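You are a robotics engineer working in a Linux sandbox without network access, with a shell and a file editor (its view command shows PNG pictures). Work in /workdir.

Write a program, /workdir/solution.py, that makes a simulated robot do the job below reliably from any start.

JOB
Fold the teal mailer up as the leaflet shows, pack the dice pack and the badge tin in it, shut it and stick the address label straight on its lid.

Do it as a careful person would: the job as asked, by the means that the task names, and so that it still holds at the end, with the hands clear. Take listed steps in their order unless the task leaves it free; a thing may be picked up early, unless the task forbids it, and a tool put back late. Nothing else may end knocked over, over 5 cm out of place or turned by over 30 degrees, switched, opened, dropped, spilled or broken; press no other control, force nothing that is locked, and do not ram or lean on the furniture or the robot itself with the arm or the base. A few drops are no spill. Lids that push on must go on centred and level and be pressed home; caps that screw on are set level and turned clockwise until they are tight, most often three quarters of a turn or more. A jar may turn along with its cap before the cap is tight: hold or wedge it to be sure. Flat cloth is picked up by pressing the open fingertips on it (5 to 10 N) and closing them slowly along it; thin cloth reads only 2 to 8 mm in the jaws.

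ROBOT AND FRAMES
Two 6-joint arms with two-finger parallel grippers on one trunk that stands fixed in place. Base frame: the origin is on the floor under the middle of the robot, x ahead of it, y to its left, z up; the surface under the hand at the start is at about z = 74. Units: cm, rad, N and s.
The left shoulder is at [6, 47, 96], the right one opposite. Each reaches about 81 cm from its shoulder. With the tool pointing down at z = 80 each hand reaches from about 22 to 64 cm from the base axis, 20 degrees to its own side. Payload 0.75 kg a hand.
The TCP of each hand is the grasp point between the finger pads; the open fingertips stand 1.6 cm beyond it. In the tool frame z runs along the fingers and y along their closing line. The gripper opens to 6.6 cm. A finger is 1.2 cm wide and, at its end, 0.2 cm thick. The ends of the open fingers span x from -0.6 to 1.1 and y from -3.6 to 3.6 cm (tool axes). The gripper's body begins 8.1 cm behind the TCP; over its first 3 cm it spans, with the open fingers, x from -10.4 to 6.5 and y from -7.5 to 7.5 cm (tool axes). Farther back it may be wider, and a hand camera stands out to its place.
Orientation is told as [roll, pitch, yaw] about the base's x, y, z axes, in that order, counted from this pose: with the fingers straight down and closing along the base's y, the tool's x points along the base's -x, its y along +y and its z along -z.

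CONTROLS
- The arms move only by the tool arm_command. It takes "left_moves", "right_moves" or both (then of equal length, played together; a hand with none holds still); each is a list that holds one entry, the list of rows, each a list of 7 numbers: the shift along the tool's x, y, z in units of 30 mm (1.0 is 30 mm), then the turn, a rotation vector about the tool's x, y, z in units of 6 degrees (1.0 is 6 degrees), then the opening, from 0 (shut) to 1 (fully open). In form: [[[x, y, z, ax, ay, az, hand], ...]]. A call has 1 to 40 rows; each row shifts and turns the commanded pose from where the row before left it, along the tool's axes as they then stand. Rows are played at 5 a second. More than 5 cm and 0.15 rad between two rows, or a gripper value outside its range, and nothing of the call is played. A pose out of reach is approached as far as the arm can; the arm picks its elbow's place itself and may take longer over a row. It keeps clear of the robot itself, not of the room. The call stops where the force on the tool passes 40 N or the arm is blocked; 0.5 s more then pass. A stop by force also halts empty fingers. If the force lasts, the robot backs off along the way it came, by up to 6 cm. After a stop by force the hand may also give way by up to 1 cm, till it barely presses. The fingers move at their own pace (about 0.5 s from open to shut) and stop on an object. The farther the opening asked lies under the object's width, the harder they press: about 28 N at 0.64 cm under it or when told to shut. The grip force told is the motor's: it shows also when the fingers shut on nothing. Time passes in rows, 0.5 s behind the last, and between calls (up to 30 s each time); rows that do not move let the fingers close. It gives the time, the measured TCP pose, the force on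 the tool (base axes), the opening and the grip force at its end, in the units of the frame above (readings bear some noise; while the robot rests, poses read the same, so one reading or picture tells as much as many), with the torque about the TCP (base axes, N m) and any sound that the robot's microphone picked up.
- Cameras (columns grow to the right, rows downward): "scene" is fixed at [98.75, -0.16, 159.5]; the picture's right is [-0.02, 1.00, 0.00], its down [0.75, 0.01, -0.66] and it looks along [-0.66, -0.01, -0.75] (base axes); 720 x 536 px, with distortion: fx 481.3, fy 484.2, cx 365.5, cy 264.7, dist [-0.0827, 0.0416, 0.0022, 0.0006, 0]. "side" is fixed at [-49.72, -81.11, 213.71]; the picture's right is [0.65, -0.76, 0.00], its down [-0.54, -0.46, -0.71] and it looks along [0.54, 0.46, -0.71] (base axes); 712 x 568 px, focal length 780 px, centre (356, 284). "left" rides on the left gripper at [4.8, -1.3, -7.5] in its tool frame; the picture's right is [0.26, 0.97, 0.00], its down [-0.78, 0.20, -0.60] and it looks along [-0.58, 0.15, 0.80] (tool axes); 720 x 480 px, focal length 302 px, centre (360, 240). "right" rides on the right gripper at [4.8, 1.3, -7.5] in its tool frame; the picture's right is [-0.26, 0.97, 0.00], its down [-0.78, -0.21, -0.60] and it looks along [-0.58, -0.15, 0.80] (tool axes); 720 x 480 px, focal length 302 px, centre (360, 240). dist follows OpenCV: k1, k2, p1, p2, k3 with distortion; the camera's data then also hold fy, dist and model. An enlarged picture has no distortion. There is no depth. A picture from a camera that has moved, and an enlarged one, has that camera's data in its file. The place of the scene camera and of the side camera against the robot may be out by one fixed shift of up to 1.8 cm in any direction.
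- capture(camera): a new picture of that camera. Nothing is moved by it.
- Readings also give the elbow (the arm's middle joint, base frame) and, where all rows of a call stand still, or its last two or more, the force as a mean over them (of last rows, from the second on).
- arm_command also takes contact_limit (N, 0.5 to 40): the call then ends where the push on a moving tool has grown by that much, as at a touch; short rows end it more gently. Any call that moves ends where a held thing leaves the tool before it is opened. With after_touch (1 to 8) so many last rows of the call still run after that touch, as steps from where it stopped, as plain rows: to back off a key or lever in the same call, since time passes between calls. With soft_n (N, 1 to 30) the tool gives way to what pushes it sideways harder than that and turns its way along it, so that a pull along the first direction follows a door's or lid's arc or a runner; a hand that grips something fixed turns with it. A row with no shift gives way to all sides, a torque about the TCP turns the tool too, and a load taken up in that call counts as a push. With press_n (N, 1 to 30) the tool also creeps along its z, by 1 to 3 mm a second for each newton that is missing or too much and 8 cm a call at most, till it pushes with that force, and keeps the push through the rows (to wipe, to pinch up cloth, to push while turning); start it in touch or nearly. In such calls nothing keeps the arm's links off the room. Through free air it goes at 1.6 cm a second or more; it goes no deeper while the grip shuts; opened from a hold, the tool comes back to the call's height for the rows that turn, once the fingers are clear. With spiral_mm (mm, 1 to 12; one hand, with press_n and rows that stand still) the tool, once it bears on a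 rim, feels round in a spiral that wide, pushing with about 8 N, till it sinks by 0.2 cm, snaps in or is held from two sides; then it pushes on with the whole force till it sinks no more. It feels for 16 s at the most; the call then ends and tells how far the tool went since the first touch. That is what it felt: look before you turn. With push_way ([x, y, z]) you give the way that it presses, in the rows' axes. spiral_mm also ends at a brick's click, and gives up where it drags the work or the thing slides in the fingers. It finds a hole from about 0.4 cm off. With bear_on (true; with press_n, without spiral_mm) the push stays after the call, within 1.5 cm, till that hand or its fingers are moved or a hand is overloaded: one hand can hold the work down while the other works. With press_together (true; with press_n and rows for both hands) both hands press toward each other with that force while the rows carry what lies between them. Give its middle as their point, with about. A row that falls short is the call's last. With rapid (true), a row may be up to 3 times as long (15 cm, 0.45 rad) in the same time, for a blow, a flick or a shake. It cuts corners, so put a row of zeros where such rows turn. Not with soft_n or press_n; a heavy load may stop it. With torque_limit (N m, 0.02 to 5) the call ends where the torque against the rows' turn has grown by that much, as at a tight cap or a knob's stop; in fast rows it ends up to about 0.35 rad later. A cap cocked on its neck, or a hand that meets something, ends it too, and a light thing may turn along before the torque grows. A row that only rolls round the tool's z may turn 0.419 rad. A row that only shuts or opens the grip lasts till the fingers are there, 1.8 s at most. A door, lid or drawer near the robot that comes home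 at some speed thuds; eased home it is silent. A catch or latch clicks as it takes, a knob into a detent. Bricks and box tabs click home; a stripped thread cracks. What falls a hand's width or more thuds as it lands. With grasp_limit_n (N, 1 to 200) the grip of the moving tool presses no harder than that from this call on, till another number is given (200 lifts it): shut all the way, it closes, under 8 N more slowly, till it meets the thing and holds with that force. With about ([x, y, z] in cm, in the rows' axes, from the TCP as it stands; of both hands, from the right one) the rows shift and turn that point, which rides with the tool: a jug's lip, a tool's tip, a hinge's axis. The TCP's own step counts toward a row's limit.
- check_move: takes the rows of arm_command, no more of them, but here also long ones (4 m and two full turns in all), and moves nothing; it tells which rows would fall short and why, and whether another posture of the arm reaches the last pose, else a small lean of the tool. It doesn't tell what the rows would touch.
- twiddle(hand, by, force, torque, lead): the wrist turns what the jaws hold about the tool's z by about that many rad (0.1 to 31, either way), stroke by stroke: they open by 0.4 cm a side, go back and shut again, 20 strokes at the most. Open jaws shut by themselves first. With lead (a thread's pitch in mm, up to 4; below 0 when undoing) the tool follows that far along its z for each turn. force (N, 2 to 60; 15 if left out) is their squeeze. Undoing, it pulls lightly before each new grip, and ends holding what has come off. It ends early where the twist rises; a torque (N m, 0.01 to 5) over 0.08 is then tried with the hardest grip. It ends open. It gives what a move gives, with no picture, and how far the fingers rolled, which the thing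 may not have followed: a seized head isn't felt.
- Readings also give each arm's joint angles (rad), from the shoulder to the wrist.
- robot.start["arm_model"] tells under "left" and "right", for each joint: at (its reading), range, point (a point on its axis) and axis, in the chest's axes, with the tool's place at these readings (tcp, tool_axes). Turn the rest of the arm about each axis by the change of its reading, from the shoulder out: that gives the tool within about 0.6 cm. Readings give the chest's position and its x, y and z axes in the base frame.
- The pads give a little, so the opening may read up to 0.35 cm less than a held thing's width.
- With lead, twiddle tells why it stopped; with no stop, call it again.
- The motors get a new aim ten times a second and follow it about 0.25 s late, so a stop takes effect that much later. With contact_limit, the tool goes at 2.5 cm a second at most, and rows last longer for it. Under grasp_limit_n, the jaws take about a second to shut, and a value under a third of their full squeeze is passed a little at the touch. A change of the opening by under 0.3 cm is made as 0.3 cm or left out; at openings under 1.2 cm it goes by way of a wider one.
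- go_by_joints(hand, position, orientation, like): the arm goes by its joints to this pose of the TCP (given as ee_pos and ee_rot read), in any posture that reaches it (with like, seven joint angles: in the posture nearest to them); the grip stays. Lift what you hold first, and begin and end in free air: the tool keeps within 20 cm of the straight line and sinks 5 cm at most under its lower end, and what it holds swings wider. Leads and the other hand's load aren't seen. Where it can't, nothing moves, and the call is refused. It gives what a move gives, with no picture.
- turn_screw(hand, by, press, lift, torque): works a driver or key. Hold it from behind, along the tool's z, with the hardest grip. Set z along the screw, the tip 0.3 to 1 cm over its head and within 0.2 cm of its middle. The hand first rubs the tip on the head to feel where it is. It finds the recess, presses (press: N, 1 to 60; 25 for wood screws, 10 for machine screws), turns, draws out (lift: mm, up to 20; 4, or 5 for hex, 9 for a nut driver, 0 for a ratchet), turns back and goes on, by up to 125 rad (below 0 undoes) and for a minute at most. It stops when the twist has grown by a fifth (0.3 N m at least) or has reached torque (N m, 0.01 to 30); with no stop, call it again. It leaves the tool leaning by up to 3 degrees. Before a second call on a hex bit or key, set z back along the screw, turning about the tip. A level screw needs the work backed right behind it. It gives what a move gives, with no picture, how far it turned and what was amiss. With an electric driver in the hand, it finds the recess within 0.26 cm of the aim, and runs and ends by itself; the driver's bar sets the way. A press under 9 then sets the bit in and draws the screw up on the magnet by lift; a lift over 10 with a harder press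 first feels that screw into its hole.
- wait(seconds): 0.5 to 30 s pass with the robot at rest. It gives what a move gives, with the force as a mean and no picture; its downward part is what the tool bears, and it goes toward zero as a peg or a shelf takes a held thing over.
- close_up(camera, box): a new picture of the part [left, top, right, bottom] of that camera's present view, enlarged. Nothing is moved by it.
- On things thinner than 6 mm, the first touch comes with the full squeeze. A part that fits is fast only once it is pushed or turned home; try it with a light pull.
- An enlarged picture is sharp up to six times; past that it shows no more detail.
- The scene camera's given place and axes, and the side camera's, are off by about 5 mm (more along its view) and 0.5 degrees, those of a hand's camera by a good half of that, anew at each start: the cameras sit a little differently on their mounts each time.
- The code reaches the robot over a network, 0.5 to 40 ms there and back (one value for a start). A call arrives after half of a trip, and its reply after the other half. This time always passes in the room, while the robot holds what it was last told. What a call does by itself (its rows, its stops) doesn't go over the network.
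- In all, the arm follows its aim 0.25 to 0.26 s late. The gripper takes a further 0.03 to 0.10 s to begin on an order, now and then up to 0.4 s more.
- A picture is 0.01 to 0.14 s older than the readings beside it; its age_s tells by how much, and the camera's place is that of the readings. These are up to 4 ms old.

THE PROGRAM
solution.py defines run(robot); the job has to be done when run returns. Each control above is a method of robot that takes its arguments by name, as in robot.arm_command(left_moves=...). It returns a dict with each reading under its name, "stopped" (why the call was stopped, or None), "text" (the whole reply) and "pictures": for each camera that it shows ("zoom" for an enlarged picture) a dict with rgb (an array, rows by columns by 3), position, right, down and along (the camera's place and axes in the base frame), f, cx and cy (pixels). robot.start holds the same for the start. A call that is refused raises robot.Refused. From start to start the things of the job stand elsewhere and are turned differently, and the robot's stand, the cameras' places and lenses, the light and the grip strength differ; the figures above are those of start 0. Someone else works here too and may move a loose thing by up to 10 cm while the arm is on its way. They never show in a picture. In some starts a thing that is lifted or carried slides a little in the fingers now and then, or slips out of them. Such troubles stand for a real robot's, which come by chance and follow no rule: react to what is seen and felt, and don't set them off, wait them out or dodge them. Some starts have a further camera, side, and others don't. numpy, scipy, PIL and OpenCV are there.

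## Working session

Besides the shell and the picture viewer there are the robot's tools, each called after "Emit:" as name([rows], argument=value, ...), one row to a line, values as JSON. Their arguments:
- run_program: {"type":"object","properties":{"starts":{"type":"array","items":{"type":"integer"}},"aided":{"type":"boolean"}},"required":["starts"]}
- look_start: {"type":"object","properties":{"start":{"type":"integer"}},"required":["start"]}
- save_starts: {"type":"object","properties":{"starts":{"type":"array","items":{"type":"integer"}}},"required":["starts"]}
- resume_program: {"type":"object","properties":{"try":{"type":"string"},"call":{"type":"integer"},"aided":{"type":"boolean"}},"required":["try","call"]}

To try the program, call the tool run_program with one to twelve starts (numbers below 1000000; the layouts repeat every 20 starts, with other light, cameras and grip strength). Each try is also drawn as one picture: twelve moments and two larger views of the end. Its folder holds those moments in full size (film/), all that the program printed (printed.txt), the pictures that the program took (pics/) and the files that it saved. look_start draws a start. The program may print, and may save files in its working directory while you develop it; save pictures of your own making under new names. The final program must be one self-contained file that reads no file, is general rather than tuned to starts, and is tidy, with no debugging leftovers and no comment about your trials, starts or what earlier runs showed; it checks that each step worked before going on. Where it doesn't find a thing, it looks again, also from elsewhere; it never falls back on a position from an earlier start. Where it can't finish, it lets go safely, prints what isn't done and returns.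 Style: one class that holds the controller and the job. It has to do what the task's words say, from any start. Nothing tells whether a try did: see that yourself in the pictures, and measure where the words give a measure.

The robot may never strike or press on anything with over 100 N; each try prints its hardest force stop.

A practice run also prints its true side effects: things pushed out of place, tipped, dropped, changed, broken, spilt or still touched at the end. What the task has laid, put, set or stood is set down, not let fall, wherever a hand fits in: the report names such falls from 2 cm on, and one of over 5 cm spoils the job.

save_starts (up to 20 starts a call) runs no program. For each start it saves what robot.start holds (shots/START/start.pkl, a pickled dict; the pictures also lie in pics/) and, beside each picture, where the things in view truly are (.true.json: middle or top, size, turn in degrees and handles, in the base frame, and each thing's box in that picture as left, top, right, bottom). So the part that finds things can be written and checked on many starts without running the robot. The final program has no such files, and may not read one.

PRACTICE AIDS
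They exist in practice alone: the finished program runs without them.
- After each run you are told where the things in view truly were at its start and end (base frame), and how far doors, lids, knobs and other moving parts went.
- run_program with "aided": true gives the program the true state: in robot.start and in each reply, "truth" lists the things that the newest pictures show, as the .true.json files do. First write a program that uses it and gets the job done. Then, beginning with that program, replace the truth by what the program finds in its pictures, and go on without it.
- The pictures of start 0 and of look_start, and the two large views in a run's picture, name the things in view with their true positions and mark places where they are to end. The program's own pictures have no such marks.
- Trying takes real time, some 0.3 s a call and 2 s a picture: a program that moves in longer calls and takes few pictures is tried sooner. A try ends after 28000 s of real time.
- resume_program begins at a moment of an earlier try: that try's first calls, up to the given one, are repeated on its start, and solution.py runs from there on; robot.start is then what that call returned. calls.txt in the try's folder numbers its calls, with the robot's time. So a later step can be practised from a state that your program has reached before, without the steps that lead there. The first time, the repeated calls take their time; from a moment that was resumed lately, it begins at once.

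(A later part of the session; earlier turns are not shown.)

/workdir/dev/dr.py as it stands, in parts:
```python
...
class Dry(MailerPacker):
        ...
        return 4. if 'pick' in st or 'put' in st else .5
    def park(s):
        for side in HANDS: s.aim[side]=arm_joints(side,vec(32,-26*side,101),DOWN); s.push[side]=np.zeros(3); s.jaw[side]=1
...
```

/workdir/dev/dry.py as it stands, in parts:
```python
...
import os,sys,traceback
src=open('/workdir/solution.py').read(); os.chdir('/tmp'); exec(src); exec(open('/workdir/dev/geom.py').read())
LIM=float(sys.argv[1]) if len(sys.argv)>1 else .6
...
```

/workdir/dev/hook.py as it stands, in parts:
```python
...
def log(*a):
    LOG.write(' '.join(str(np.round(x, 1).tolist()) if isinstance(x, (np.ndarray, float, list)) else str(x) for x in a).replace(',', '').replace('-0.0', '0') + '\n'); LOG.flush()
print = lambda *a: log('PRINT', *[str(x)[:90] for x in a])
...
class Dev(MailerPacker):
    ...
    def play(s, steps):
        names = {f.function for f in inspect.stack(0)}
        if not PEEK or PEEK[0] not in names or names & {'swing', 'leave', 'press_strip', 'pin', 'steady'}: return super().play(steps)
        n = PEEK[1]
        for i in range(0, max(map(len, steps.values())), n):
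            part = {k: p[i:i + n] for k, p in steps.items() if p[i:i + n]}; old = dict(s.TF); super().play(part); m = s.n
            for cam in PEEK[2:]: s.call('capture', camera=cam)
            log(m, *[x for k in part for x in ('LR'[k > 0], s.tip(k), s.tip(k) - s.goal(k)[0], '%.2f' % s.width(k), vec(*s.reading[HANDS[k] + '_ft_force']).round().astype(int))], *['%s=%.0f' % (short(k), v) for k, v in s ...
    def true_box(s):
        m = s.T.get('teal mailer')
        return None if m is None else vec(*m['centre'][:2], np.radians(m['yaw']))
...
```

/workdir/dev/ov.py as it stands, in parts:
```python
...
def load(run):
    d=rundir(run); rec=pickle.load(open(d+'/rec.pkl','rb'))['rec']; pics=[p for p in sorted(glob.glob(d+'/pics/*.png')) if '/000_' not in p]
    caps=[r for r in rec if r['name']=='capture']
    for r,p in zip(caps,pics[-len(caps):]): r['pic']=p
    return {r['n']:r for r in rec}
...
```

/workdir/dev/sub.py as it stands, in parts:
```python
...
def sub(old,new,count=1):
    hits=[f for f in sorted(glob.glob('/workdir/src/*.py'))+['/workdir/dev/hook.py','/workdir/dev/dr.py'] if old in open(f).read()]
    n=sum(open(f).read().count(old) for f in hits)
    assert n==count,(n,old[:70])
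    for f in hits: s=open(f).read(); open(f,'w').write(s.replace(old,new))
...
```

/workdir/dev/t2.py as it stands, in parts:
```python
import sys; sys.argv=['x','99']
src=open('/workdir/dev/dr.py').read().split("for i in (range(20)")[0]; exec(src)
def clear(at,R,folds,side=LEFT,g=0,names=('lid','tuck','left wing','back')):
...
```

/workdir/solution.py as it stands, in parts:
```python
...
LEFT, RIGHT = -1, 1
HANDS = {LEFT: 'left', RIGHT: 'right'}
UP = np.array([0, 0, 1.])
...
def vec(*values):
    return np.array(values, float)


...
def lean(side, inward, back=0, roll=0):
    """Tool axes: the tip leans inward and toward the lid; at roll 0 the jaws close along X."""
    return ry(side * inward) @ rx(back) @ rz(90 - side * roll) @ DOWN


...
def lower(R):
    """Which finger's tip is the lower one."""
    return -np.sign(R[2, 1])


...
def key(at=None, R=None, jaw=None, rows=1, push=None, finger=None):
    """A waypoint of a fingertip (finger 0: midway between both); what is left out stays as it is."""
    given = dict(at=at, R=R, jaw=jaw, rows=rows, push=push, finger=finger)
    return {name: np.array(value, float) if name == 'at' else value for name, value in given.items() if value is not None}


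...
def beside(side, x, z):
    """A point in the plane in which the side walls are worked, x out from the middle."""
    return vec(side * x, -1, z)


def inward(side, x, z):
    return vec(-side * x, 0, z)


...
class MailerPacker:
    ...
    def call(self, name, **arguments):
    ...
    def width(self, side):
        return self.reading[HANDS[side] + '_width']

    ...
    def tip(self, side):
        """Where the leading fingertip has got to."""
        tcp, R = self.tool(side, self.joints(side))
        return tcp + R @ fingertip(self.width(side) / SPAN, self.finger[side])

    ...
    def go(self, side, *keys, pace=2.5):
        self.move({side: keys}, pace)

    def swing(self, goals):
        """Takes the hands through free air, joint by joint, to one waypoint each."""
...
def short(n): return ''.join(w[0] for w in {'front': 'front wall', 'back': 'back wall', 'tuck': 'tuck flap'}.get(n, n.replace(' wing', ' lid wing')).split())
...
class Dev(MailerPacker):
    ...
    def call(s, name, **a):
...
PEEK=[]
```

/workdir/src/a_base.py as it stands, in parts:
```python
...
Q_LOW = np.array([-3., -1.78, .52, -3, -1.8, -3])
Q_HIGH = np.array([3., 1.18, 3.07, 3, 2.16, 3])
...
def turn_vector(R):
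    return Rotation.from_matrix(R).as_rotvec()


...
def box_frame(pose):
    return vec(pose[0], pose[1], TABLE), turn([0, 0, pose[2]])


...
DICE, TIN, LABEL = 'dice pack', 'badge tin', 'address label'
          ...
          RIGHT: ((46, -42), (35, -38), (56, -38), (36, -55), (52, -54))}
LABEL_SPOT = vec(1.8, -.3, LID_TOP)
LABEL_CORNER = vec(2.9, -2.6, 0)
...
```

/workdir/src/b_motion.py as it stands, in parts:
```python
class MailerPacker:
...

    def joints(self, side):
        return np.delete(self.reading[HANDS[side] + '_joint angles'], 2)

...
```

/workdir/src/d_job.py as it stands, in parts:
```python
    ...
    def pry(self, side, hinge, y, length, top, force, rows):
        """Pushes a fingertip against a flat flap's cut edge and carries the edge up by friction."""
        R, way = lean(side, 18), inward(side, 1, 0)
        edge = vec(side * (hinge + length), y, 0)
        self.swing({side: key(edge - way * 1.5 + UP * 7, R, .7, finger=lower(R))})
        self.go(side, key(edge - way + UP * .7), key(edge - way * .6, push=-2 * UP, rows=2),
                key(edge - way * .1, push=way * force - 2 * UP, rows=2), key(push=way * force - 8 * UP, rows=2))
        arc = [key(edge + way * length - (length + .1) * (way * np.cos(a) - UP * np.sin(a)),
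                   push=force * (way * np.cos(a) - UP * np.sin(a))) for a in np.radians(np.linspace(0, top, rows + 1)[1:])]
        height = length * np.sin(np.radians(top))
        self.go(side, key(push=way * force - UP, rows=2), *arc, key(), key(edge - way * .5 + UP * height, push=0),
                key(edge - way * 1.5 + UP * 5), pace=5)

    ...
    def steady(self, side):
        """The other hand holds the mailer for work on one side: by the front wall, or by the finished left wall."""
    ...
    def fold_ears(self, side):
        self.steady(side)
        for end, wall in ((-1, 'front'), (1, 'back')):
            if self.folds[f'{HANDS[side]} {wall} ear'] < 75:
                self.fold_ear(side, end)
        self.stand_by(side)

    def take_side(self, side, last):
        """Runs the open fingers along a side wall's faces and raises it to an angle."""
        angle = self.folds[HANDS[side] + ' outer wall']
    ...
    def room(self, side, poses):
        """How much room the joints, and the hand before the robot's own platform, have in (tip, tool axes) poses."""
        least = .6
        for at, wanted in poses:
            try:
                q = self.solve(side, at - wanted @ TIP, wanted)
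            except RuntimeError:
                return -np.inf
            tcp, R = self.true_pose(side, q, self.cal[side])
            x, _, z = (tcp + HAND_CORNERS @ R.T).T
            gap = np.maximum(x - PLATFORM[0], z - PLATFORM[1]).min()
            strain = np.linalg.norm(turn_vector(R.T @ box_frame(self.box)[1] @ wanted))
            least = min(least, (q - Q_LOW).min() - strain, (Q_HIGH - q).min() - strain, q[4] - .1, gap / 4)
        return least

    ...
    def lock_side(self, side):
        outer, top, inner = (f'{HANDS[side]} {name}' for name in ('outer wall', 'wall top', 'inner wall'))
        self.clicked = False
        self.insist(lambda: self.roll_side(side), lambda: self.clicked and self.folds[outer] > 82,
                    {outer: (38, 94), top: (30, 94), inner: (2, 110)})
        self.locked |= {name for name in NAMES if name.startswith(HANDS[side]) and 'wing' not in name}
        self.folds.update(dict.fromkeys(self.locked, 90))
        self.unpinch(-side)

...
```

View /workdir/v/a.png

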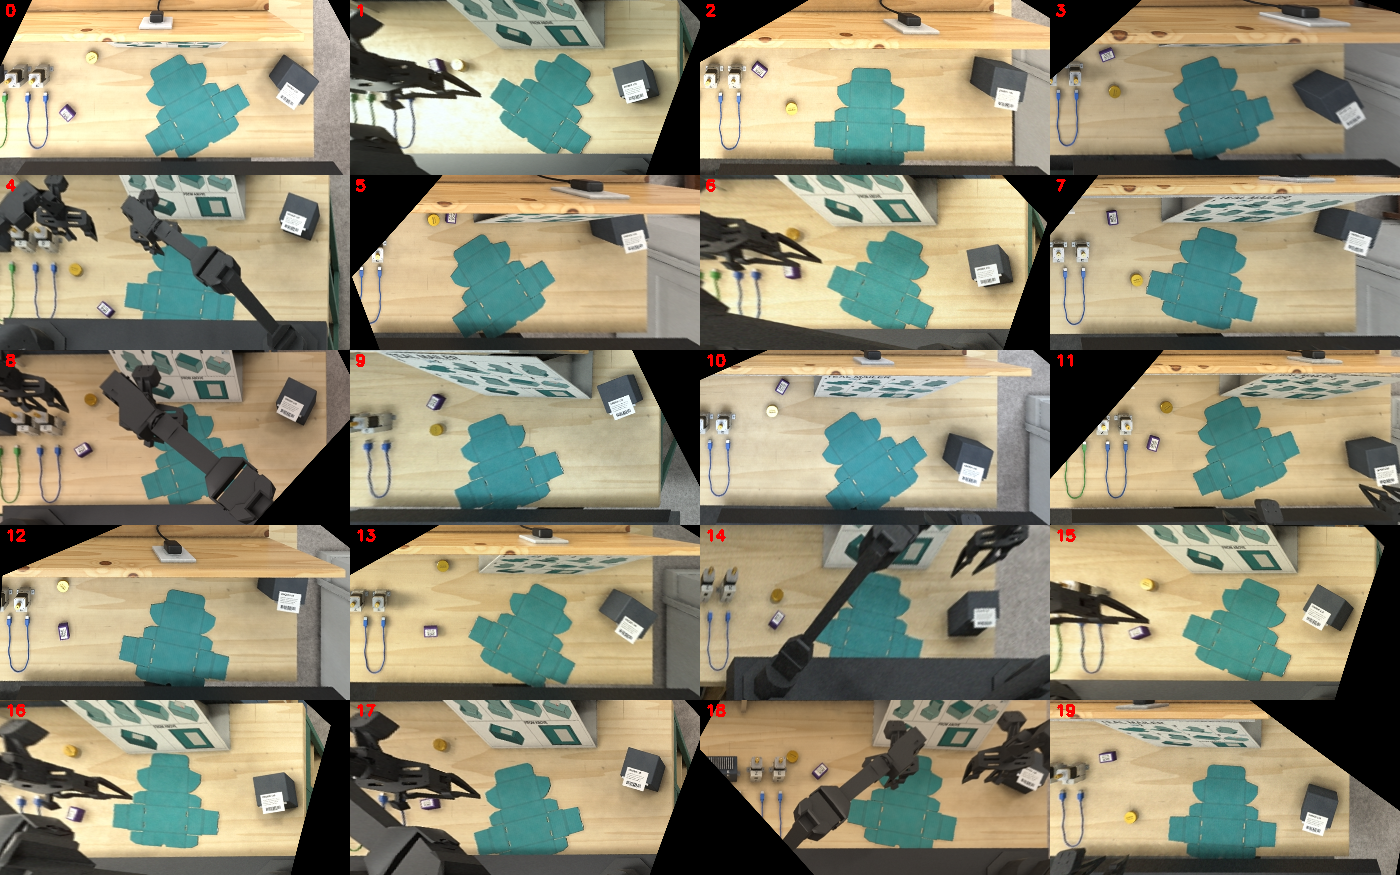

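```bash
cd /workdir; python3 - <<'EOF'
import pickle,glob,numpy as np
for d in sorted(glob.glob('runs/06[58]*')):
    R=pickle.load(open(d+'/rec.pkl','rb'))['rec']; out=[]
    for i,x in enumerate(R):
        if 'after' in x:
            w=[y['where'] for y in R[max(0,i-6):i]]; 
            tag=next((t for t in('set_back','raise_front','set_front','fold_ear','pry_side','raise_side','crease_side','roll_side','carry') if any(t in a for a in w)),None)
            if tag: out.append('%s %.0f/%.0f'%(tag[:7],x['after'][1]['back'],x['TF'].get('back',0)))
    print(d[5:],*out[:11],sep='|')
EOF
dev/rd 068_start16 186 194; dev/rd 068_start14 186 200 L | head -20
```

```text
065_start0|set_bac 104/96|raise_f 102/98|raise_f 107/100
065_start1|set_bac 96/96|raise_f 91/91|set_fro 91/91|fold_ea 87/86|pry_sid 87/86|raise_s 86/86|crease_ 86/86|roll_si 86/86|roll_si 88/88|fold_ea 88/88|fold_ea 88/88
065_start2|set_bac 96/95|raise_f 93/91|set_fro 92/91|fold_ea 85/84|pry_sid 85/84|raise_s 84/84|crease_ 84/84|roll_si 89/88|fold_ea 90/88|fold_ea 90/88|pry_sid 90/89
065_start4|set_bac 99/96|raise_f 94/91|set_fro 94/90|fold_ea 98/96|fold_ea 88/83|pry_sid 84/83|raise_s 81/79|crease_ 81/80|roll_si 84/84|roll_si 82/81|roll_si 81/81
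065_start5|set_bac 100/97|raise_f 95/92|set_fro 95/92|fold_ea 94/91|fold_ea 95/83|pry_sid 95/83|raise_s 94/79|crease_ 94/80|roll_si 86/84|roll_si 85/84|roll_si 87/84
065_start6
065_start7|set_bac 98/96|raise_f 92/90|set_fro 92/89|fold_ea 86/82|pry_sid 85/81|raise_s 81/77|crease_ 80/78|roll_si 75/75|roll_si 79/85|roll_si 86/84
065_start8|set_bac 95/96|raise_f 92/92|set_fro 92/91|fold_ea 84/84|pry_sid 83/84|raise_s 83/84|crease_ 83/84|roll_si 88/88|fold_ea 89/88|fold_ea 89/89|pry_sid 89/89
068_start10|set_bac 96/97|raise_f 89/90|set_fro 89/90|fold_ea 84/85|pry_sid 83/85|raise_s 84/85|crease_ 83/85|roll_si 87/88|fold_ea 87/88|fold_ea 87/89|pry_sid 87/89
068_start11|set_bac 95/96|raise_f 89/90|set_fro 89/90|fold_ea 82/84|pry_sid 82/84|raise_s 82/84|crease_ 82/84|roll_si 87/88|fold_ea 87/88|fold_ea 89/89|pry_sid 88/89
068_start12|set_bac 94/96|raise_f 87/89|set_fro 87/89|fold_ea 79/81|pry_sid 80/81|raise_s 79/81|crease_ 80/81|roll_si 86/88|fold_ea 87/88|fold_ea 88/88|pry_sid 88/88
068_start13|set_bac 93/95|raise_f 87/89|raise_f 87/89|set_fro 87/89|fold_ea 82/83|pry_sid 81/83|raise_s 81/83|crease_ 81/83|roll_si 86/88|fold_ea 87/88|fold_ea 87/88
068_start14|set_bac 95/96|raise_f 88/89|set_fro 88/89|fold_ea 82/83|pry_sid 82/83|raise_s 82/83|crease_ 82/83|roll_si 87/88|fold_ea 87/88|fold_ea 88/89|pry_sid 87/88
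068_start15|set_bac 97/98|raise_f 91/92|set_fro 91/92|fold_ea 79/82|fold_ea 79/81|pry_sid 79/81|raise_s 78/80|crease_ 78/80|roll_si 85/88|fold_ea 90/88|fold_ea 89/89
068_start16|set_bac 94/95|raise_f 87/87|set_fro 87/87|fold_ea 80/80|pry_sid 80/80|raise_s 79/80|crease_ 79/80|roll_si 84/85|roll_si 87/89|roll_si 87/88|roll_si 85/86
068_start9|set_bac 95/97|raise_f 88/90|set_fro 88/90|fold_ea 81/83|pry_sid 81/83|raise_s 81/83|crease_ 80/83|roll_si 86/88|fold_ea 87/88|fold_ea 88/89|pry_sid 88/89
186 swing 466 | L w6.60 F -8 6 2 @ -15.0 -1.4 14.2 e 0.0 -0.4 0.2 | R w0.19 F -1 -0 14 @ 5.8 -5.4 3.6 e -0.1 0.2 -0.0
187 roll_side 471 | L w3.60 F -5 9 5 @ -6.5 -1.1 1.8 e -0.0 -0.1 0.3 | R w0.19 F -1 0 13 @ 5.8 -5.4 3.6 e -0.1 0.2 -0.0
188 roll_side 475 | L w0.84 F 8 -12 -8 @ -9.0 -1.0 1.8 e -0.0 0.0 0.3 | R w0.19 F -2 -0 14 @ 5.9 -5.4 3.5 e -0.0 0.1 -0.1
189 roll_side 478 | L w0.84 F -1 3 26 @ -9.0 -1.1 1.7 e 0.0 -0.1 0.7 | R w0.19 F -1 -0 12 @ 5.8 -5.4 3.6 e -0.0 0.2 -0.0
190 roll_side 481 | L w2.64 F 6 -11 -7 @ -8.8 -4.3 8.6 e 0.2 -0.3 0.1 | R w0.19 F -0 -1 13 @ 5.8 -5.4 3.6 e -0.0 0.2 -0.0
191 roll_side 488 | L w0.00 F 3 -1 21 @ -8.8 -1.3 6.4 e -0.0 -0.3 0.2 | R w0.19 F -1 -0 13 @ 5.8 -5.4 3.6 e -0.0 0.2 -0.0
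192 wait 492 | L w0.00 F 3 0 22 @ -8.9 -1.3 6.3 e -0.1 -0.3 0.1 | R w0.19 F -1 -1 14 @ 5.8 -5.4 3.6 e -0.0 0.2 -0.0
193 leave 494 | L w0.00 F 8 -12 -6 @ -9.0 -3.4 10.1 e 0.0 -0.4 0.1 | R w0.19 F -2 -1 14 @ 5.8 -5.4 3.6 e -0.0 0.2 -0.0
194 swing 502 | L w6.55 F 8 -6 -4 @ -15.2 -6.9 16.1 e -0.1 -0.1 0.1 | R w0.19 F -0 -0 13 @ 5.8 -5.4 3.6 e -0.0 0.2 -0.0
186 roll_side 472 | L w3.67 F -7 8 5 @ -6.8 -0.8 1.7 e -0.3 0.2 0.2
187 roll_side 476 | L w0.88 F 8 -12 -6 @ -9.0 -0.7 1.9 e -0.0 0.3 0.4
188 roll_side 479 | L w0.84 F 3 -2 24 @ -8.9 -0.8 1.5 e 0.1 0.2 0.5
189 roll_side 482 | L w2.62 F 7 -11 -6 @ -9.0 -3.9 8.6 e 0.0 0.1 0.1
190 roll_side 489 | L w0.00 F 0 2 20 @ -9.0 -1.0 6.2 e -0.2 -0.0 -0.0
191 wait 493 | L w0.00 F 2 0 20 @ -8.9 -1.0 6.2 e -0.1 -0.0 0.0
192 leave 495 | L w0.00 F 8 -11 -5 @ -8.9 -3.0 9.9 e 0.1 -0.0 -0.1
193 swing 503 | L w6.58 F 10 -6 -4 @ -15.1 -6.9 15.9 e -0.1 0.1 -0.1
196 leave 508 | L w6.58 F 9 -5 -3 @ -15.2 -6.4 15.9 e -0.2 0.1 -0.1
197 swing 515 | L w6.58 F 6 -3 -2 @ -15.3 -6.4 16.0 e -0.2 0.1 -0.0
198 swing 520 | L w2.97 F -6 12 2 @ -9.0 -5.0 12.1 e 0.0 0.0 0.1
199 pinch 524 | L w0.88 F 0 1 13 @ -9.1 -0.6 3.8 e -0.1 0.4 0.0
200 carry 527 | L w0.88 F 5 -6 0 @ -17.1 -3.9 3.7 e 0.0 -0.2 -0.1
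```

```bash
cd /workdir; sed -i 's/lambda: self.clicked and self.folds\[outer\] > 82,/lambda: self.clicked and self.folds[outer] > 82,/' src/d_job.py; PEEK=roll_side,4,right,scene dev/mk 7 7 068_start16; python3 - <<'EOF'
s=open('/workdir/solution.py').read()
s=s.replace("{outer: (38, 94), top: (30, 94), inner: (2, 110)})","{outer: (38, 94), top: (30, 94), inner: (2, 110)}, tries=1)")
open('/workdir/solution.py','w').write(s)
EOF
```

```text
068_start16 call 185
```

Emit:
resume_program(try="068_start16", call=185, aided=true)

```text
start 16: the program ran to its end; ended at 543 s after 95 calls; force stops 0; side effects: none; picture: runs/069_start16/film.png
truly, at the start (base frame, cm): teal mailer middle [33.4, 6.7, 74.1], turned -95.0 degrees; dice pack middle [35.7, 42.9, 74.9], turned -21.0 degrees; teal mailer inside top [33.8, 6.7, 74.3], turned -95.0 degrees; badge tin middle [61.4, 44.1, 74.8], turned -141.0 degrees; address label middle [37.2, -42.1, 81.5], turned -81.0 degrees; teal mailer right wall top middle [32.2, -8.8, 74.1], turned to 0.0 degrees (shut 90.0, open 0.0); teal mailer right outer wall middle [32.4, -5.6, 74.1], turned to -0.0 degrees (shut 90.0, open 0.0); teal mailer right inner wall middle [31.9, -12.0, 74.1], turned to 0.0 degrees (shut 90.0, open 0.0); teal mailer right back ear middle [40.7, -5.3, 74.1], turned to 0.0 degrees (shut 90.0, open 0.0); teal mailer right front ear middle [24.3, -3.9, 74.1], turned to -0.0 degrees (shut 90.0, open 0.0); teal mailer right lid wing middle [49.1, -5.0, 74.1], turned to 0.0 degrees (shut 90.0, open 0.0); teal mailer back wall middle [41.8, 6.0, 74.1], turned to -0.0 degrees (shut 90.0, open 0.0); teal mailer front wall middle [25.2, 7.4, 74.1], turned to 0.0 degrees (shut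 90.0, open 0.0); teal mailer lid middle [49.9, 5.3, 74.1], turned to -0.0 degrees (shut 90.0, open 0.0); teal mailer left inner wall middle [35.0, 25.4, 74.1], turned to 0.0 degrees (shut 90.0, open 0.0); teal mailer left wall top middle [34.7, 22.2, 74.1], turned to 0.0 degrees (shut 90.0, open 0.0)
truly, at the end (base frame, cm): teal mailer middle [42.3, 1.1, 74.1], turned -89.0 degrees; dice pack middle [35.7, 42.9, 74.9], turned -21.0 degrees; teal mailer inside top [42.7, 1.1, 74.3], turned -89.0 degrees; badge tin middle [61.4, 44.1, 74.8], turned -141.0 degrees; address label middle [37.2, -42.1, 81.5], turned -81.0 degrees; teal mailer left lid wing middle [47.8, 11.5, 85.3], turned to 2.4 degrees (shut 90.0, open 0.0); teal mailer right lid wing middle [48.3, -9.2, 85.3], turned to 0.2 degrees (shut 90.0, open 0.0); teal mailer left wall top middle [42.2, 10.1, 80.0], turned to 91.0 degrees (shut 90.0, open 0.0); teal mailer right front ear middle [35.9, -10.1, 76.9], turned to -28.1 degrees (shut 90.0, open 0.0); label feeder middle [42.0, -41.3, 77.7], turned -81.0 degrees; teal mailer right inner wall middle [42.6, -17.7, 74.3], turned to 0.1 degrees (shut 90.0, open 0.0); teal mailer left front ear middle [39.1, 10.0, 77.0], turned to 89.5 degrees (shut 90.0, open 0.0); teal mailer left outer wall middle [42.2, 10.4, 77.1], turned to 89.5 degrees (shut 90.0, open 0.0); teal mailer right wall top middle [42.6, -14.5, 74.2], turned to 1.1 degrees (shut 90.0, open 0.0); teal mailer left inner wall middle [42.2, 9.7, 77.1], turned to 88.3 degrees (shut 90.0, open 0.0); teal mailer tuck flap middle [48.4, 1.2, 93.1], turned to 0.1 degrees (shut 90.0, open 0.0)
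truly, parts that move: teal mailer right wall top turns from 90 (shut) to 0 (open) degrees: 0 at the start, -0.7 to 1.6 on the way, 1.1 at the end; teal mailer right outer wall turns from 90 (shut) to 0 (open) degrees: -0 at the start, -3.7 to 0.4 on the way, 0.2 at the end; teal mailer right inner wall turns from 90 (shut) to 0 (open) degrees: 0 at the start, 0 to 2.5 on the way, 0.1 at the end; teal mailer right back ear turns from 90 (shut) to 0 (open) degrees: 0 at the start, -74.1 to 0.2 on the way, -35.7 at the end; teal mailer right front ear turns from 90 (shut) to 0 (open) degrees: -0 at the start, -58.9 to 1.3 on the way, -28.1 at the end; teal mailer right lid wing turns from 90 (shut) to 0 (open) degrees: 0 at the start, 0 to 0.3 on the way, 0.2 at the end; teal mailer back wall turns from 90 (shut) to 0 (open) degrees: -0 at the start, -0.1 to 161.4 on the way, 88.1 at the end; teal mailer front wall turns from 90 (shut) to 0 (open) degrees: 0 at the start, 0 to 157.1 on the way, 88.8 at the end
```

```bash
cd /workdir; dev/l
```

```text
/workdir/runs/069_start16
== 7 locking the left wall @185 t=462 cpu=0
187 L [-12.0 -1.3 10.1] [0.2 -0.3 0.2] 6.60 [-8 8 1] lwt=44 low=56
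190 L [-7.8 -1.3 9.3] [0.2 -0.3 0.3] 6.60 [-6 8 3] liw=4 lwt=57 low=76
193 L [-5.5 -1.4 7.0] [0.1 -0.4 0.1] 6.60 [-7 8 4] liw=8 lwt=78 low=85 lbe=88
196 L [-4.7 -1.1 4.7] [0 -0.1 0.2] 6.60 [-6 8 6] liw=38 low=90 lbe=95
199 L [-5.7 -1.0 2.2] [-0.4 0 0.0] 5.16 [-5 7 6] liw=69 lbe=89
202 L [-6.6 -1.0 1.9] [-0.1 0 0.4] 3.65 [-7 9 5] liw=79
205 L [-6.6 -1.0 1.9] [-0.1 0 0.4] 3.65 [-6 8 4]
208 L [-8.4 -1.2 1.8] [0.2 -0.2 0.3] 2.40 [-6 9 4] liw=86
211 STOP row 4 (left hand): the held thing left the tool; the commanded p roll_side<lock_side<_run_code
214 L [-9.0 -1.0 1.9] [-0.1 0 0.4] 1.03 [-1 3 -3] liw=109 lwt=69 lfe=90
217 L [-9.0 -1.0 1.9] [0.0 0 0.4] 0.84 [1 -2 -4]
220 L [-9.0 -1.0 1.9] [0.0 0 0.4] 0.84 [1 -2 -4]
223 L [-9.0 -1.0 1.8] [0 0.0 0.5] 0.84 [-2 -1 18]
226 L [-8.9 -1.0 1.8] [0.1 0 0.6] 0.84 [-1 2 22]
229 L [-8.9 -1.0 1.8] [0.1 0.0 0.8] 0.84 [-3 5 26]
232 L [-9.0 -1.0 1.7] [0.0 0.0 0.7] 0.86 [-2 3 28] liw=106 lwt=74
235 L [-9.1 -1.1 1.8] [-0.1 -0.1 0.2] 0.86 [-1 -1 -6]
238 L [-9.0 -3.0 6.3] [0.0 0 0.1] 2.62 [7 -10 -7]
241 L [-8.9 -4.1 8.4] [0.1 -0.1 -0.1] 2.62 [7 -10 -6]
244 L [-8.9 -3.0 8.5] [0.1 0.0 0.0] 1.73 [-4 6 2]
247 L [-8.8 -2.0 8.6] [0.1 0.2 0.1] 1.01 [-7 10 2]
250 L [-8.9 -1.2 8.5] [-0.1 0.0 0] 0.19 [-4 6 2]
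253 L [-8.8 -0.9 6.9] [0 0.1 0.0] 0.00 [0 -1 5]
256 L [-8.9 -1.0 6.3] [-0.1 0.0 0] 0.00 [0 -1 5]
259 L [-8.9 -1.0 6.3] [-0.1 0.0 0] 0.00 [-1 3 11] liw=100 lwt=79
262 CLICK roll_side<lock_side<_run_code
262 L [-8.8 -1.0 6.2] [0 0 0.0] 0.00 [6 -8 17] liw=98 lwt=82
265 L [-8.9 -1.0 6.2] [-0.1 0.0 0] 0.00 [4 0 19] liw=93 lwt=86
272 leave [0.1 -0.1 0.7] 226 92 6 | bw 87/88 low 90/90 lwt 93/91 liw 94/88
PRINT The mailer is folded packed shut and labelled.
END 280 t 542.6
```

```bash
cd /workdir; python3 - <<'EOF'
import pickle,glob,numpy as np,re
for d in sorted(glob.glob('runs/06[58]*')):
    R=pickle.load(open(d+'/rec.pkl','rb'))['rec']; clicks=[int(l.split()[0]) for l in open(d+'/log.txt') if 'CLICK' in l]
    out=[]
    for i,x in enumerate(R):
        if x['where'].startswith('roll_side') and not R[i-1]['where'].startswith('roll_side') and not R[i-1]['where'].startswith('jump'):
            seq=[y for y in R[i:i+12] if 'roll_side' in y['where'] and y['name'] in('arm_command','wait')][:7]; k=0 if seq[0]['tip'][0][0]<-4 and seq[0]['w'][0]>2 else 1
            out.append('LR'[k]+' '+' '.join('%s%.2f/%.2f/%.0f'%('*' if y['n'] in clicks else '',y['w'][k],y['tip'][k][2],y['F'][k][2]) for y in seq[1:3]+seq[4:5]))
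    print(d[5:].replace('start',''),*out,sep=' | ')
EOF
```

```text
065_0
065_1 | L 1.20/1.86/-3 2.65/8.61/-6 6.59/13.92/1 | L 0.84/1.60/-7 0.85/1.50/24 *0.00/6.23/20 | R 0.85/2.04/-2 *0.88/1.91/29 0.00/6.20/20
065_2 | L 0.85/1.67/-8 0.86/1.57/23 *0.00/6.07/20 | R 0.85/1.78/-5 *0.87/1.61/27 0.00/6.06/19
065_4 | L 0.83/1.63/-8 0.85/1.52/24 0.00/6.36/23 | L 0.20/1.91/-0 0.21/1.83/26 0.00/5.02/15 | L 0.20/1.68/-1 0.21/1.44/23 0.00/4.45/11 | L 0.20/1.66/-0 0.21/1.43/26 0.00/4.57/15
065_5 | L 0.82/1.64/-8 0.84/1.60/24 0.00/6.41/20 | L 5.37/1.50/-6 2.62/8.49/-6 | L 0.20/1.77/-1 0.21/1.44/24 0.00/4.21/9 | L 0.20/1.72/-2 0.20/1.53/24 0.00/4.52/11
065_6
065_7 | L 2.45/1.56/1 6.59/15.80/4 | L 4.99/1.76/-7 2.61/8.56/1 2.61/10.21/-8 | L 0.22/2.01/-0 0.26/1.92/29 0.00/5.15/16 | L 0.22/1.62/-1 0.26/1.49/25 0.00/4.41/11
065_8 | L 0.84/2.02/-7 0.85/1.84/23 *0.00/6.12/18 | R 0.84/1.88/-5 *0.87/1.66/27 0.00/6.00/20
068_10 | L 0.82/1.78/-4 0.83/1.75/29 *0.00/6.14/23 | R 0.83/2.07/-4 0.86/1.91/29 *0.00/6.22/23
068_11 | L 0.87/1.83/-6 *0.87/1.50/22 0.00/6.15/20 | R 0.83/1.81/-3 *0.87/1.72/31 0.00/6.07/21
068_12 | L 0.83/1.69/-8 0.86/1.57/24 *0.00/6.10/20 | R 0.86/1.87/-7 *0.86/1.58/27 0.00/6.14/20
068_13 | L 0.84/1.89/-4 0.84/1.84/29 *0.00/6.20/21 | R 0.84/1.83/-3 *0.86/1.77/29 0.00/6.17/24
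068_14 | L 0.88/1.85/-6 *0.84/1.55/24 0.00/6.18/20 | R 0.80/2.08/-5 0.84/1.98/30 *0.00/6.11/20
068_15 | L 0.85/1.73/-8 0.88/1.62/24 *0.00/6.28/21 | R 0.82/1.81/-4 0.85/1.79/32 *0.00/6.06/20
068_16 | L 0.84/1.84/-8 0.84/1.69/26 0.00/6.38/21 | L 0.19/2.08/0 0.22/1.86/27 0.00/5.28/15 | L 0.19/1.82/-1 0.22/1.55/26 0.00/4.64/12 | L 0.19/1.83/1 0.19/1.58/27 0.00/4.72/13
068_9 | L 0.84/1.82/-7 0.84/1.80/26 *0.00/6.32/20 | R 0.84/2.06/-4 *0.87/1.90/30 0.00/6.18/22
```

```bash
cd /workdir; python3 - <<'EOF'
s=open('dev/mk').read()
s=s.replace("open('/workdir/solution.py','w')","if os.environ.get('X') and a!=['final']: src+=open('/workdir/dev/'+os.environ['X']+'.py').read()\nopen('/workdir/solution.py','w')")
open('dev/mk','w').write(s)
EOF
cat > dev/x1.py <<'EOF'
def note(s, tag, side):
    s.call('capture', camera='scene'); s.call('capture', camera='right' if side == LEFT else 'left'); h = HANDS[side]
    log(s.n, tag, s.tip(side), '%.2f' % s.width(side), vec(*s.reading[h + '_ft_force']), s.reading[h + '_finger_force'], *['%s=%.1f' % (short(k), s.TF.get(k, 0)) for k in (h + ' outer wall', h + ' wall top', h + ' inner wall', 'back', 'front')])
def limit(s, side, n):
    s.call('arm_command', **{HANDS[side] + '_moves': [[[0] * 7] * 4]}, grasp_limit_n=n)
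def lock_side(self, side):
    R = lean(side, 20, 16)
    self.swing({side: key(beside(side, 15, 14), R, 1, finger=-lower(R))})
    curl = ((11, 9.8, 20, 16, 1, .5, 0), (8, 9, 18, 20, 1, .8, -.3), (6, 7.5, 16, 23, 1, .5, -.8), (4.8, 5.8, 14, 25, 1, 0, -1.5),
            (4.6, 3.8, 12, 26, .95, -.7, -2), (5.3, 2.2, 8, 26, .78, -1.5, -1.5), (6.5, 1.5, 3, 26, .55, -1, 0))
    self.go(side, key(beside(side, 14.5, 10)), *[key(beside(side, x, z), lean(side, by, back), jaw, 3, inward(side, *push))
                                                for x, z, by, back, jaw, *push in curl], key(rows=2))
    self.go(side, key(beside(side, 8.6, 1.5), lean(side, 0, 26), .36, 3, 0, finger=0), key(rows=2),
            key(beside(side, 9, 1.5), jaw=0, rows=5), key(rows=5))
    note(self, 'squeezed', side)
    self.go(side, key(beside(side, 9, 1.2), push=-8 * UP, rows=6), key(rows=2), key(beside(side, 9, 1), push=-14 * UP, rows=6), key(rows=2))
    note(self, 'pushed', side)
    for n in (22, 17, 13, 10):
        limit(self, side, n); note(self, f'limit {n}', side)
    limit(self, side, 200); note(self, 'full', side)
    for f in (17, 20):
        self.go(side, key(push=-f * UP, rows=4), key(rows=2)); note(self, f'push {f}', side)
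Dev.lock_side = lock_side
EOF
X=x1 dev/mk 7 7 068_start16
```

```text
068_start16 call 185
```

Emit:
resume_program(try="068_start16", call=185, aided=true)

```text
start 16: the program ran to its end; ended at 500 s after 35 calls; force stops 0; side effects: none; picture: runs/070_start16/film.png
truly, at the start (base frame, cm): teal mailer middle [33.4, 6.7, 74.1], turned -95.0 degrees; dice pack middle [35.7, 42.9, 74.9], turned -21.0 degrees; teal mailer inside top [33.8, 6.7, 74.3], turned -95.0 degrees; badge tin middle [61.4, 44.1, 74.8], turned -141.0 degrees; address label middle [37.2, -42.1, 81.5], turned -81.0 degrees; teal mailer right wall top middle [32.2, -8.8, 74.1], turned to 0.0 degrees (shut 90.0, open 0.0); teal mailer right outer wall middle [32.4, -5.6, 74.1], turned to -0.0 degrees (shut 90.0, open 0.0); teal mailer right inner wall middle [31.9, -12.0, 74.1], turned to 0.0 degrees (shut 90.0, open 0.0); teal mailer right back ear middle [40.7, -5.3, 74.1], turned to 0.0 degrees (shut 90.0, open 0.0); teal mailer right front ear middle [24.3, -3.9, 74.1], turned to -0.0 degrees (shut 90.0, open 0.0); teal mailer right lid wing middle [49.1, -5.0, 74.1], turned to 0.0 degrees (shut 90.0, open 0.0); teal mailer back wall middle [41.8, 6.0, 74.1], turned to -0.0 degrees (shut 90.0, open 0.0); teal mailer front wall middle [25.2, 7.4, 74.1], turned to 0.0 degrees (shut 90.0, open 0.0); teal mailer lid middle [49.9, 5.3, 74.1], turned to -0.0 degrees (shut 90.0, open 0.0); teal mailer left inner wall middle [35.0, 25.4, 74.1], turned to 0.0 degrees (shut 90.0, open 0.0); teal mailer left wall top middle [34.7, 22.2, 74.1], turned to 0.0 degrees (shut 90.0, open 0.0)
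truly, at the end (base frame, cm): teal mailer middle [42.0, 1.0, 74.1], turned -88.0 degrees; dice pack middle [35.7, 42.9, 74.9], turned -21.0 degrees; teal mailer inside top [42.4, 1.0, 74.3], turned -88.0 degrees; badge tin middle [61.4, 44.1, 74.8], turned -141.0 degrees; address label middle [37.2, -42.1, 81.5], turned -81.0 degrees; teal mailer left lid wing middle [47.4, 11.6, 85.3], turned to 2.4 degrees (shut 90.0, open 0.0); teal mailer left wall top middle [41.7, 10.0, 80.1], turned to 78.9 degrees (shut 90.0, open 0.0); teal mailer right lid wing middle [48.2, -9.1, 85.3], turned to 0.2 degrees (shut 90.0, open 0.0); teal mailer right front ear middle [35.8, -10.3, 76.9], turned to -28.1 degrees (shut 90.0, open 0.0); teal mailer left front ear middle [38.7, 9.9, 77.0], turned to 89.5 degrees (shut 90.0, open 0.0); label feeder middle [42.0, -41.3, 77.7], turned -81.0 degrees; teal mailer right inner wall middle [42.6, -17.8, 74.3], turned to 0.1 degrees (shut 90.0, open 0.0); teal mailer left outer wall middle [41.7, 10.4, 77.1], turned to 89.6 degrees (shut 90.0, open 0.0); teal mailer left inner wall middle [41.8, 9.7, 77.3], turned to 100.3 degrees (shut 90.0, open 0.0); teal mailer right wall top middle [42.5, -14.5, 74.2], turned to 1.1 degrees (shut 90.0, open 0.0); teal mailer tuck flap middle [48.1, 1.2, 93.1], turned to 0.1 degrees (shut 90.0, open 0.0)
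truly, parts that move: teal mailer right wall top turns from 90 (shut) to 0 (open) degrees: 0 at the start, 0 to 1.1 on the way, 1.1 at the end; teal mailer right outer wall turns from 90 (shut) to 0 (open) degrees: -0 at the start, -0 to 0.2 on the way, 0.2 at the end; teal mailer right inner wall turns from 90 (shut) to 0 (open) degrees: 0 at the start, 0 to 0.1 on the way, 0.1 at the end; teal mailer right back ear turns from 90 (shut) to 0 (open) degrees: 0 at the start, -35.8 to 0 on the way, -35.8 at the end; teal mailer right front ear turns from 90 (shut) to 0 (open) degrees: -0 at the start, -28.2 to -0 on the way, -28.1 at the end; teal mailer right lid wing turns from 90 (shut) to 0 (open) degrees: 0 at the start, 0 to 0.3 on the way, 0.2 at the end; teal mailer back wall turns from 90 (shut) to 0 (open) degrees: -0 at the start, -0 to 87.9 on the way, 87.9 at the end; teal mailer front wall turns from 90 (shut) to 0 (open) degrees: 0 at the start, 0 to 89.1 on the way, 88.9 at the end
```

```bash
cd /workdir; dev/l
```

```text
/workdir/runs/070_start16
== 7 locking the left wall @185 t=462 cpu=0
190 squeezed [-9.1 -1.0 1.8] 0.84 [7.8 -12.2 -8.1] 16.4 low=90.0 lwt=68.8 liw=111.2 bw=82.0 fw=88.9
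193 pushed [-9.0 -1.1 1.7] 0.86 [-0.8 5.4 24.0] 17.2 low=89.9 lwt=72.1 liw=108.0 bw=82.2 fw=88.8
196 limit 22 [-9.0 -1.1 1.6] 0.86 [1.2 1.1 25.7] 19.9 low=89.8 lwt=74.4 liw=105.8 bw=82.4 fw=88.9
199 limit 17 [-9.1 -1.1 1.5] 0.89 [2.8 0.9 22.9] 16.2 low=89.8 lwt=76.2 liw=104.1 bw=82.6 fw=88.9
202 limit 13 [-9.1 -1.1 1.5] 0.89 [1.2 4.8 23.9] 13.8 low=89.7 lwt=77.1 liw=103.2 bw=82.7 fw=88.9
205 limit 10 [-9.1 -1.1 1.5] 0.91 [1.5 0.4 25.2] 11.0 low=89.7 lwt=77.6 liw=102.7 bw=82.7 fw=88.9
208 full [-9.1 -1.1 1.5] 0.86 [3.8 -2.9 24.6] 27.1 low=89.7 lwt=77.7 liw=102.6 bw=82.7 fw=88.9
211 push 17 [-9.0 -1.1 1.5] 0.86 [1.1 2.2 25.8] 26.9 low=89.7 lwt=78.4 liw=101.9 bw=82.8 fw=88.9
214 push 20 [-9.0 -1.1 1.5] 0.86 [4.7 -2.3 28.8] 26.7 low=89.7 lwt=79.7 liw=100.7 bw=82.8 fw=88.9
PRINT The mailer is folded packed shut and labelled.
215 CLICK jump<withdraw<withdraw
END 220 t 500.1
```

```bash
cd /workdir; dev/rd 068_start10 107 113; dev/l 068_start10 4;  dev/rd 068_start13 109 115; dev/l 068_start13 4; dev/rd 068_start14 109 118
```

```text
107 swing 263 | L w6.58 F 6 -4 -3 @ -15.0 -6.8 16.1 e -0.1 -0.0 0.1 | R w0.00 F -7 -7 4 @ 8.0 -5.5 7.3 e -0.0 0.1 -0.2
108 pin 266 | L w6.58 F 7 -4 -3 @ -15.0 -6.9 16.0 e -0.1 -0.1 0.0 | R w0.00 F -2 1 23 @ 3.5 -3.3 0.7 e -0.5 0.3 0.4
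109 swing 268 | L w4.58 F -7 7 2 @ -15.5 -7.9 7.0 e -0.1 0.1 0.0 | R w0.00 F -1 0 22 @ 3.6 -3.3 0.7 e -0.4 0.3 0.3
110 pry 270 | L w4.69 F -10 20 26 @ -14.7 -8.0 -0.0 e -0.7 -0.0 -0.0 | R w0.00 F 0 1 23 @ 3.6 -3.3 0.8 e -0.4 0.3 0.4
111 pry 273 | L w4.58 F 8 -7 -7 @ -15.3 -8.0 4.9 e 0.1 0.0 -0.1 | R w0.00 F -2 0 26 @ 3.6 -3.3 0.8 e -0.4 0.3 0.4
112 swing 278 | L w2.68 F 7 -4 -9 @ -15.9 -8.8 5.8 e -0.0 0.2 -0.2 | R w0.00 F -1 -0 24 @ 3.6 -3.3 0.8 e -0.4 0.3 0.4
113 scoop 280 | L w2.66 F 2 -0 0 @ -14.5 -8.8 1.2 e -3.0 -0.2 -1.1 | R w0.00 F -2 -2 2 @ 3.6 -3.2 0.8 e -0.4 0.4 0.4
/workdir/runs/068_start10
== 4 folding the front wall @99 t=240 cpu=31
106 drag [0.0 0 -0.1] 435 95 2 | bw 90/97
113 STOP row 9 (left hand): the force on the tool passed its limit at 42  scoop<raise_front<fold_front
PRINT Trying again: the arm stopped: stopped in row 9 (left hand): the force on the tool passed its limit at 4
124 fold_front [0.1 0.0 0.1] 443 96 3 | fw -1/0 bw 90/90 lfe 2/-0
139 raise_front [-0.1 0.0 0.1] 417 97 4 | fw 18/17 lfe 18/18
156 set_front [0.2 -0.2 0.3] 544 97 7 | fw 91/92 lfe -24/-26 rfe -24/-26
109 swing 266 | L w6.60 F 7 -4 -3 @ -15.0 -6.9 16.0 e -0.1 -0.1 0.0 | R w0.00 F -4 -6 6 @ 8.0 -5.5 7.5 e 0.0 0.1 0.0
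110 pin 268 | L w6.60 F 5 -3 -3 @ -15.0 -6.9 16.0 e -0.1 -0.1 0.0 | R w0.00 F -2 2 21 @ 3.7 -3.3 0.8 e -0.3 0.3 0.5
111 swing 271 | L w4.58 F -8 8 3 @ -15.3 -8.0 6.8 e 0.1 0.0 -0.2 | R w0.00 F -2 1 21 @ 3.7 -3.2 0.8 e -0.3 0.4 0.5
112 pry 273 | L w4.76 F -11 21 26 @ -14.7 -7.9 0.1 e -0.7 0.1 0.1 | R w0.00 F -1 1 21 @ 3.7 -3.2 0.8 e -0.3 0.4 0.5
113 pry 275 | L w4.58 F 9 -8 -8 @ -15.3 -7.5 5.1 e 0.1 0.5 0.1 | R w0.00 F -2 1 24 @ 3.7 -3.3 0.8 e -0.3 0.3 0.5
114 swing 281 | L w2.68 F 7 -5 -8 @ -15.7 -8.7 5.9 e 0.2 0.2 -0.1 | R w0.00 F -2 0 24 @ 3.8 -3.3 0.7 e -0.2 0.3 0.4
115 scoop 284 | L w2.68 F 5 -2 -2 @ -12.9 -7.8 1.4 e -1.4 0.8 -1.0 | R w0.00 F 0 -1 0 @ 3.7 -3.1 1.0 e -0.3 0.5 0.7
/workdir/runs/068_start13
== 4 folding the front wall @101 t=242 cpu=34
108 drag [-0.1 -0.1 0.2] 410 89 10 | bw 87/95
115 STOP row 12 (right hand): the force on the tool passed its limit at 4 scoop<raise_front<fold_front
PRINT Trying again: the arm stopped: stopped in row 12 (right hand): the force on the tool passed its limit at
126 fold_front [-0.1 -0.2 0.9] 408 87 11 | fw 2/0 bw 87/89 lfe -1/-0
139 raise_front [-0.1 -0.1 0.3] 398 87 10 | fw 3/0 lfe -1/-0
154 raise_front [-0.1 -0.1 0.3] 383 89 11 | fw 17/17 lfe 20/19
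171 set_front [0.0 -0.2 0.4] 522 90 20 | fw 93/94 lfe -25/-35 rfe -32/-35
109 drag 253 | L w0.00 F -12 6 13 @ -16.0 -2.4 0.3 e -0.1 0.1 -0.0 | R w0.00 F -2 -7 8 @ 16.3 -2.2 0.2 e 0.3 0.3 -0.1
110 drag 255 | L w0.00 F 11 -6 -5 @ -17.8 -3.6 8.5 e 0.1 -0.1 0.1 | R w0.00 F 10 9 -5 @ 18.1 -3.3 8.5 e 0.0 0.2 0.2
111 swing 258 | L w6.58 F 11 -6 -3 @ -14.8 -7.1 15.9 e 0.2 -0.1 -0.1 | R w6.58 F 10 7 -3 @ 15.1 -7.1 16.1 e 0.1 -0.1 0.1
114 swing 266 | L w6.58 F 7 -4 -3 @ -15.0 -6.8 16.0 e 0.1 -0.1 0.0 | R w0.00 F -6 -6 5 @ 8.0 -5.4 7.7 e 0.0 0.2 0.2
115 pin 269 | L w6.58 F 6 -4 -3 @ -15.0 -6.8 16.1 e 0.1 -0.1 0.1 | R w0.00 F -2 2 23 @ 4.0 -3.3 0.6 e -0.0 0.3 0.2
116 swing 272 | L w4.58 F -8 7 3 @ -15.4 -8.1 7.0 e -0.0 -0.1 -0.0 | R w0.00 F -2 1 24 @ 3.9 -3.3 0.6 e -0.1 0.3 0.3
117 pry 274 | L w4.62 F -7 11 14 @ -13.9 -8.2 0.0 e 0.1 -0.2 0.0 | R w0.00 F -2 2 22 @ 3.9 -3.3 0.6 e -0.1 0.3 0.2
118 pry 276 | L w4.58 F 8 -7 -6 @ -15.4 -7.9 5.2 e 0.0 0.1 0.2 | R w0.00 F -1 0 24 @ 3.9 -3.3 0.6 e -0.1 0.3 0.2
```

```bash
cd /workdir; python3 - <<'EOF'
import sys; sys.path.insert(0,'dev'); from sub import *
sub('''        self.go(side, key(edge - way + UP * .7), key(edge - way * .6, push=-2 * UP, rows=2),
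                key(edge - way * .1, push=way * force - 2 * UP, rows=2), key(push=way * force - 8 * UP, rows=2))
''','''        self.go(side, key(edge - way + UP * .7), key(edge - way * .6, push=-2 * UP, rows=2),
                key(edge - way * .1, push=way * force - 2 * UP, rows=2))
        for relief in (2, 5, 8):
            if (edge - self.tip(side)) @ way > .45:
                self.go(side, key(push=way * force + relief * UP, rows=3))
        self.go(side, key(push=way * force - 8 * UP, rows=3))
''')
sub('''            self.go(side, key(beside(side, 9, 1.2), push=-8 * UP, rows=6), key(rows=2),
                    key(beside(side, 9, 1), push=-14 * UP, rows=6), key(rows=2))
''','''            self.go(side, key(beside(side, 9, 1.2), push=-8 * UP, rows=6), key(beside(side, 9, 1), push=-14 * UP, rows=6))
            for _ in range(7):
                if not self.clicked:
                    self.go(side, key(push=self.push[side] - 2 * UP * (self.strain(side) < 29), rows=2), key(rows=6))
''')
sub('''    def joints(self, side):''','''    def strain(self, side):
        return np.linalg.norm(self.reading[HANDS[side] + '_ft_force'])

    def joints(self, side):''')
sub('''            strain = np.linalg.norm(turn_vector(R.T @ box_frame(self.box)[1] @ wanted))
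            least = min(least, (q - Q_LOW).min() - strain, (Q_HIGH - q).min() - strain, q[4] - .1, gap / 4)''','''            askew = np.linalg.norm(turn_vector(R.T @ box_frame(self.box)[1] @ wanted))
            least = min(least, (q - Q_LOW).min() - askew, (Q_HIGH - q).min() - askew, q[4] - .1, gap / 4)''')
sub('''        self.steady(side)
        R = lean(side, 20, 16)
        self.swing({side: key(beside(side, 15, 14), R, 1, finger=-lower(R))})
        curl = ((11, 9.8, 20, 16, 1, .5, 0), (8, 9, 18, 20, 1, .8, -.3), (6, 7.5, 16, 23, 1, .5, -.8), (4.8, 5.8, 14, 25, 1, 0, -1.5),
                (4.6, 3.8, 12, 26, .95, -.7, -2), (5.3, 2.2, 8, 26, .78, -1.5, -1.5), (6.5, 1.5, 3, 26, .55, -1, 0))
        self.go(side, key(beside(side, 14.5, 10)), *[key(beside(side, x, z), lean(side, by, back), jaw, 3, inward(side, *push))
                                                    for x, z, by, back, jaw, *push in curl], key(rows=2))
''','''        curl = CURL_AGAIN if self.folds[HANDS[side] + ' inner wall'] > 35 else CURL
        keys = [key(beside(side, x, z), lean(side, by, back), jaw, 3, inward(side, *push)) for x, z, by, back, jaw, *push in curl]
        self.steady(side)
        self.swing({side: key(keys[0]['at'] + UP * 4, keys[0]['R'], 1, finger=-lower(keys[0]['R']))})
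        self.go(side, *keys, key(rows=2))
''')
sub('''LABEL_SPOT = vec''','''
# The fingertip that curls an inner wall down (x, z, lean, lean back, opening, push): at first, and once it has been bent.
CURL = ((14.5, 10, 20, 16, 1, 0, 0), (11, 9.8, 20, 16, 1, .5, 0), (8, 9, 18, 20, 1, .8, -.3), (6, 7.5, 16, 23, 1, .5, -.8),
        (4.8, 5.8, 14, 25, 1, 0, -1.5), (4.6, 3.8, 12, 26, .95, -.7, -2), (5.3, 2.2, 8, 26, .78, -1.5, -1.5),
        (6.5, 1.5, 3, 26, .55, -1, 0))
CURL_AGAIN = ((14, 8.5, 48, 0, 1, 0, 0), (9.5, 8.5, 48, 0, 1, .5, 0), (7, 8, 46, 5, .72, 1, 0), (5.8, 6.4, 25, 18, .68, .5, -1),
              (5.2, 3.8, 12, 25, .78, -.5, -2)) + CURL[-2:]
LABEL_SPOT = vec''')
s=open('dev/hook.py').read()
s=s.replace("if abs(v - old.get(k, 0)) > 1.5])","if abs(v - old.get(k, 0)) > 1.5], s.label_truth())")
s=s.replace("    def true_box(s):","""    def label_truth(s):
        t, b = s.T.get(LABEL), s.true_box()
        if 'label' not in PEEK[0] or t is None: return ''
        o, B = box_frame(b); return vec(*(B.T @ (t['centre'] - o) - LABEL_SPOT), (t['yaw'] - np.degrees(b[2]) + 90) % 180 - 90)
    def true_box(s):""")
open('dev/hook.py','w').write(s)
s=open('dev/dr.py').read()
s=s.replace("    def park(s):","    def strain(s,side): return 30\n    def park(s):")
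open('dev/dr.py','w').write(s)
EOF
PEEK=roll_side,6,right,scene dev/mk 7 7 068_start16 s196
```

```text
068_start16 call 196
```

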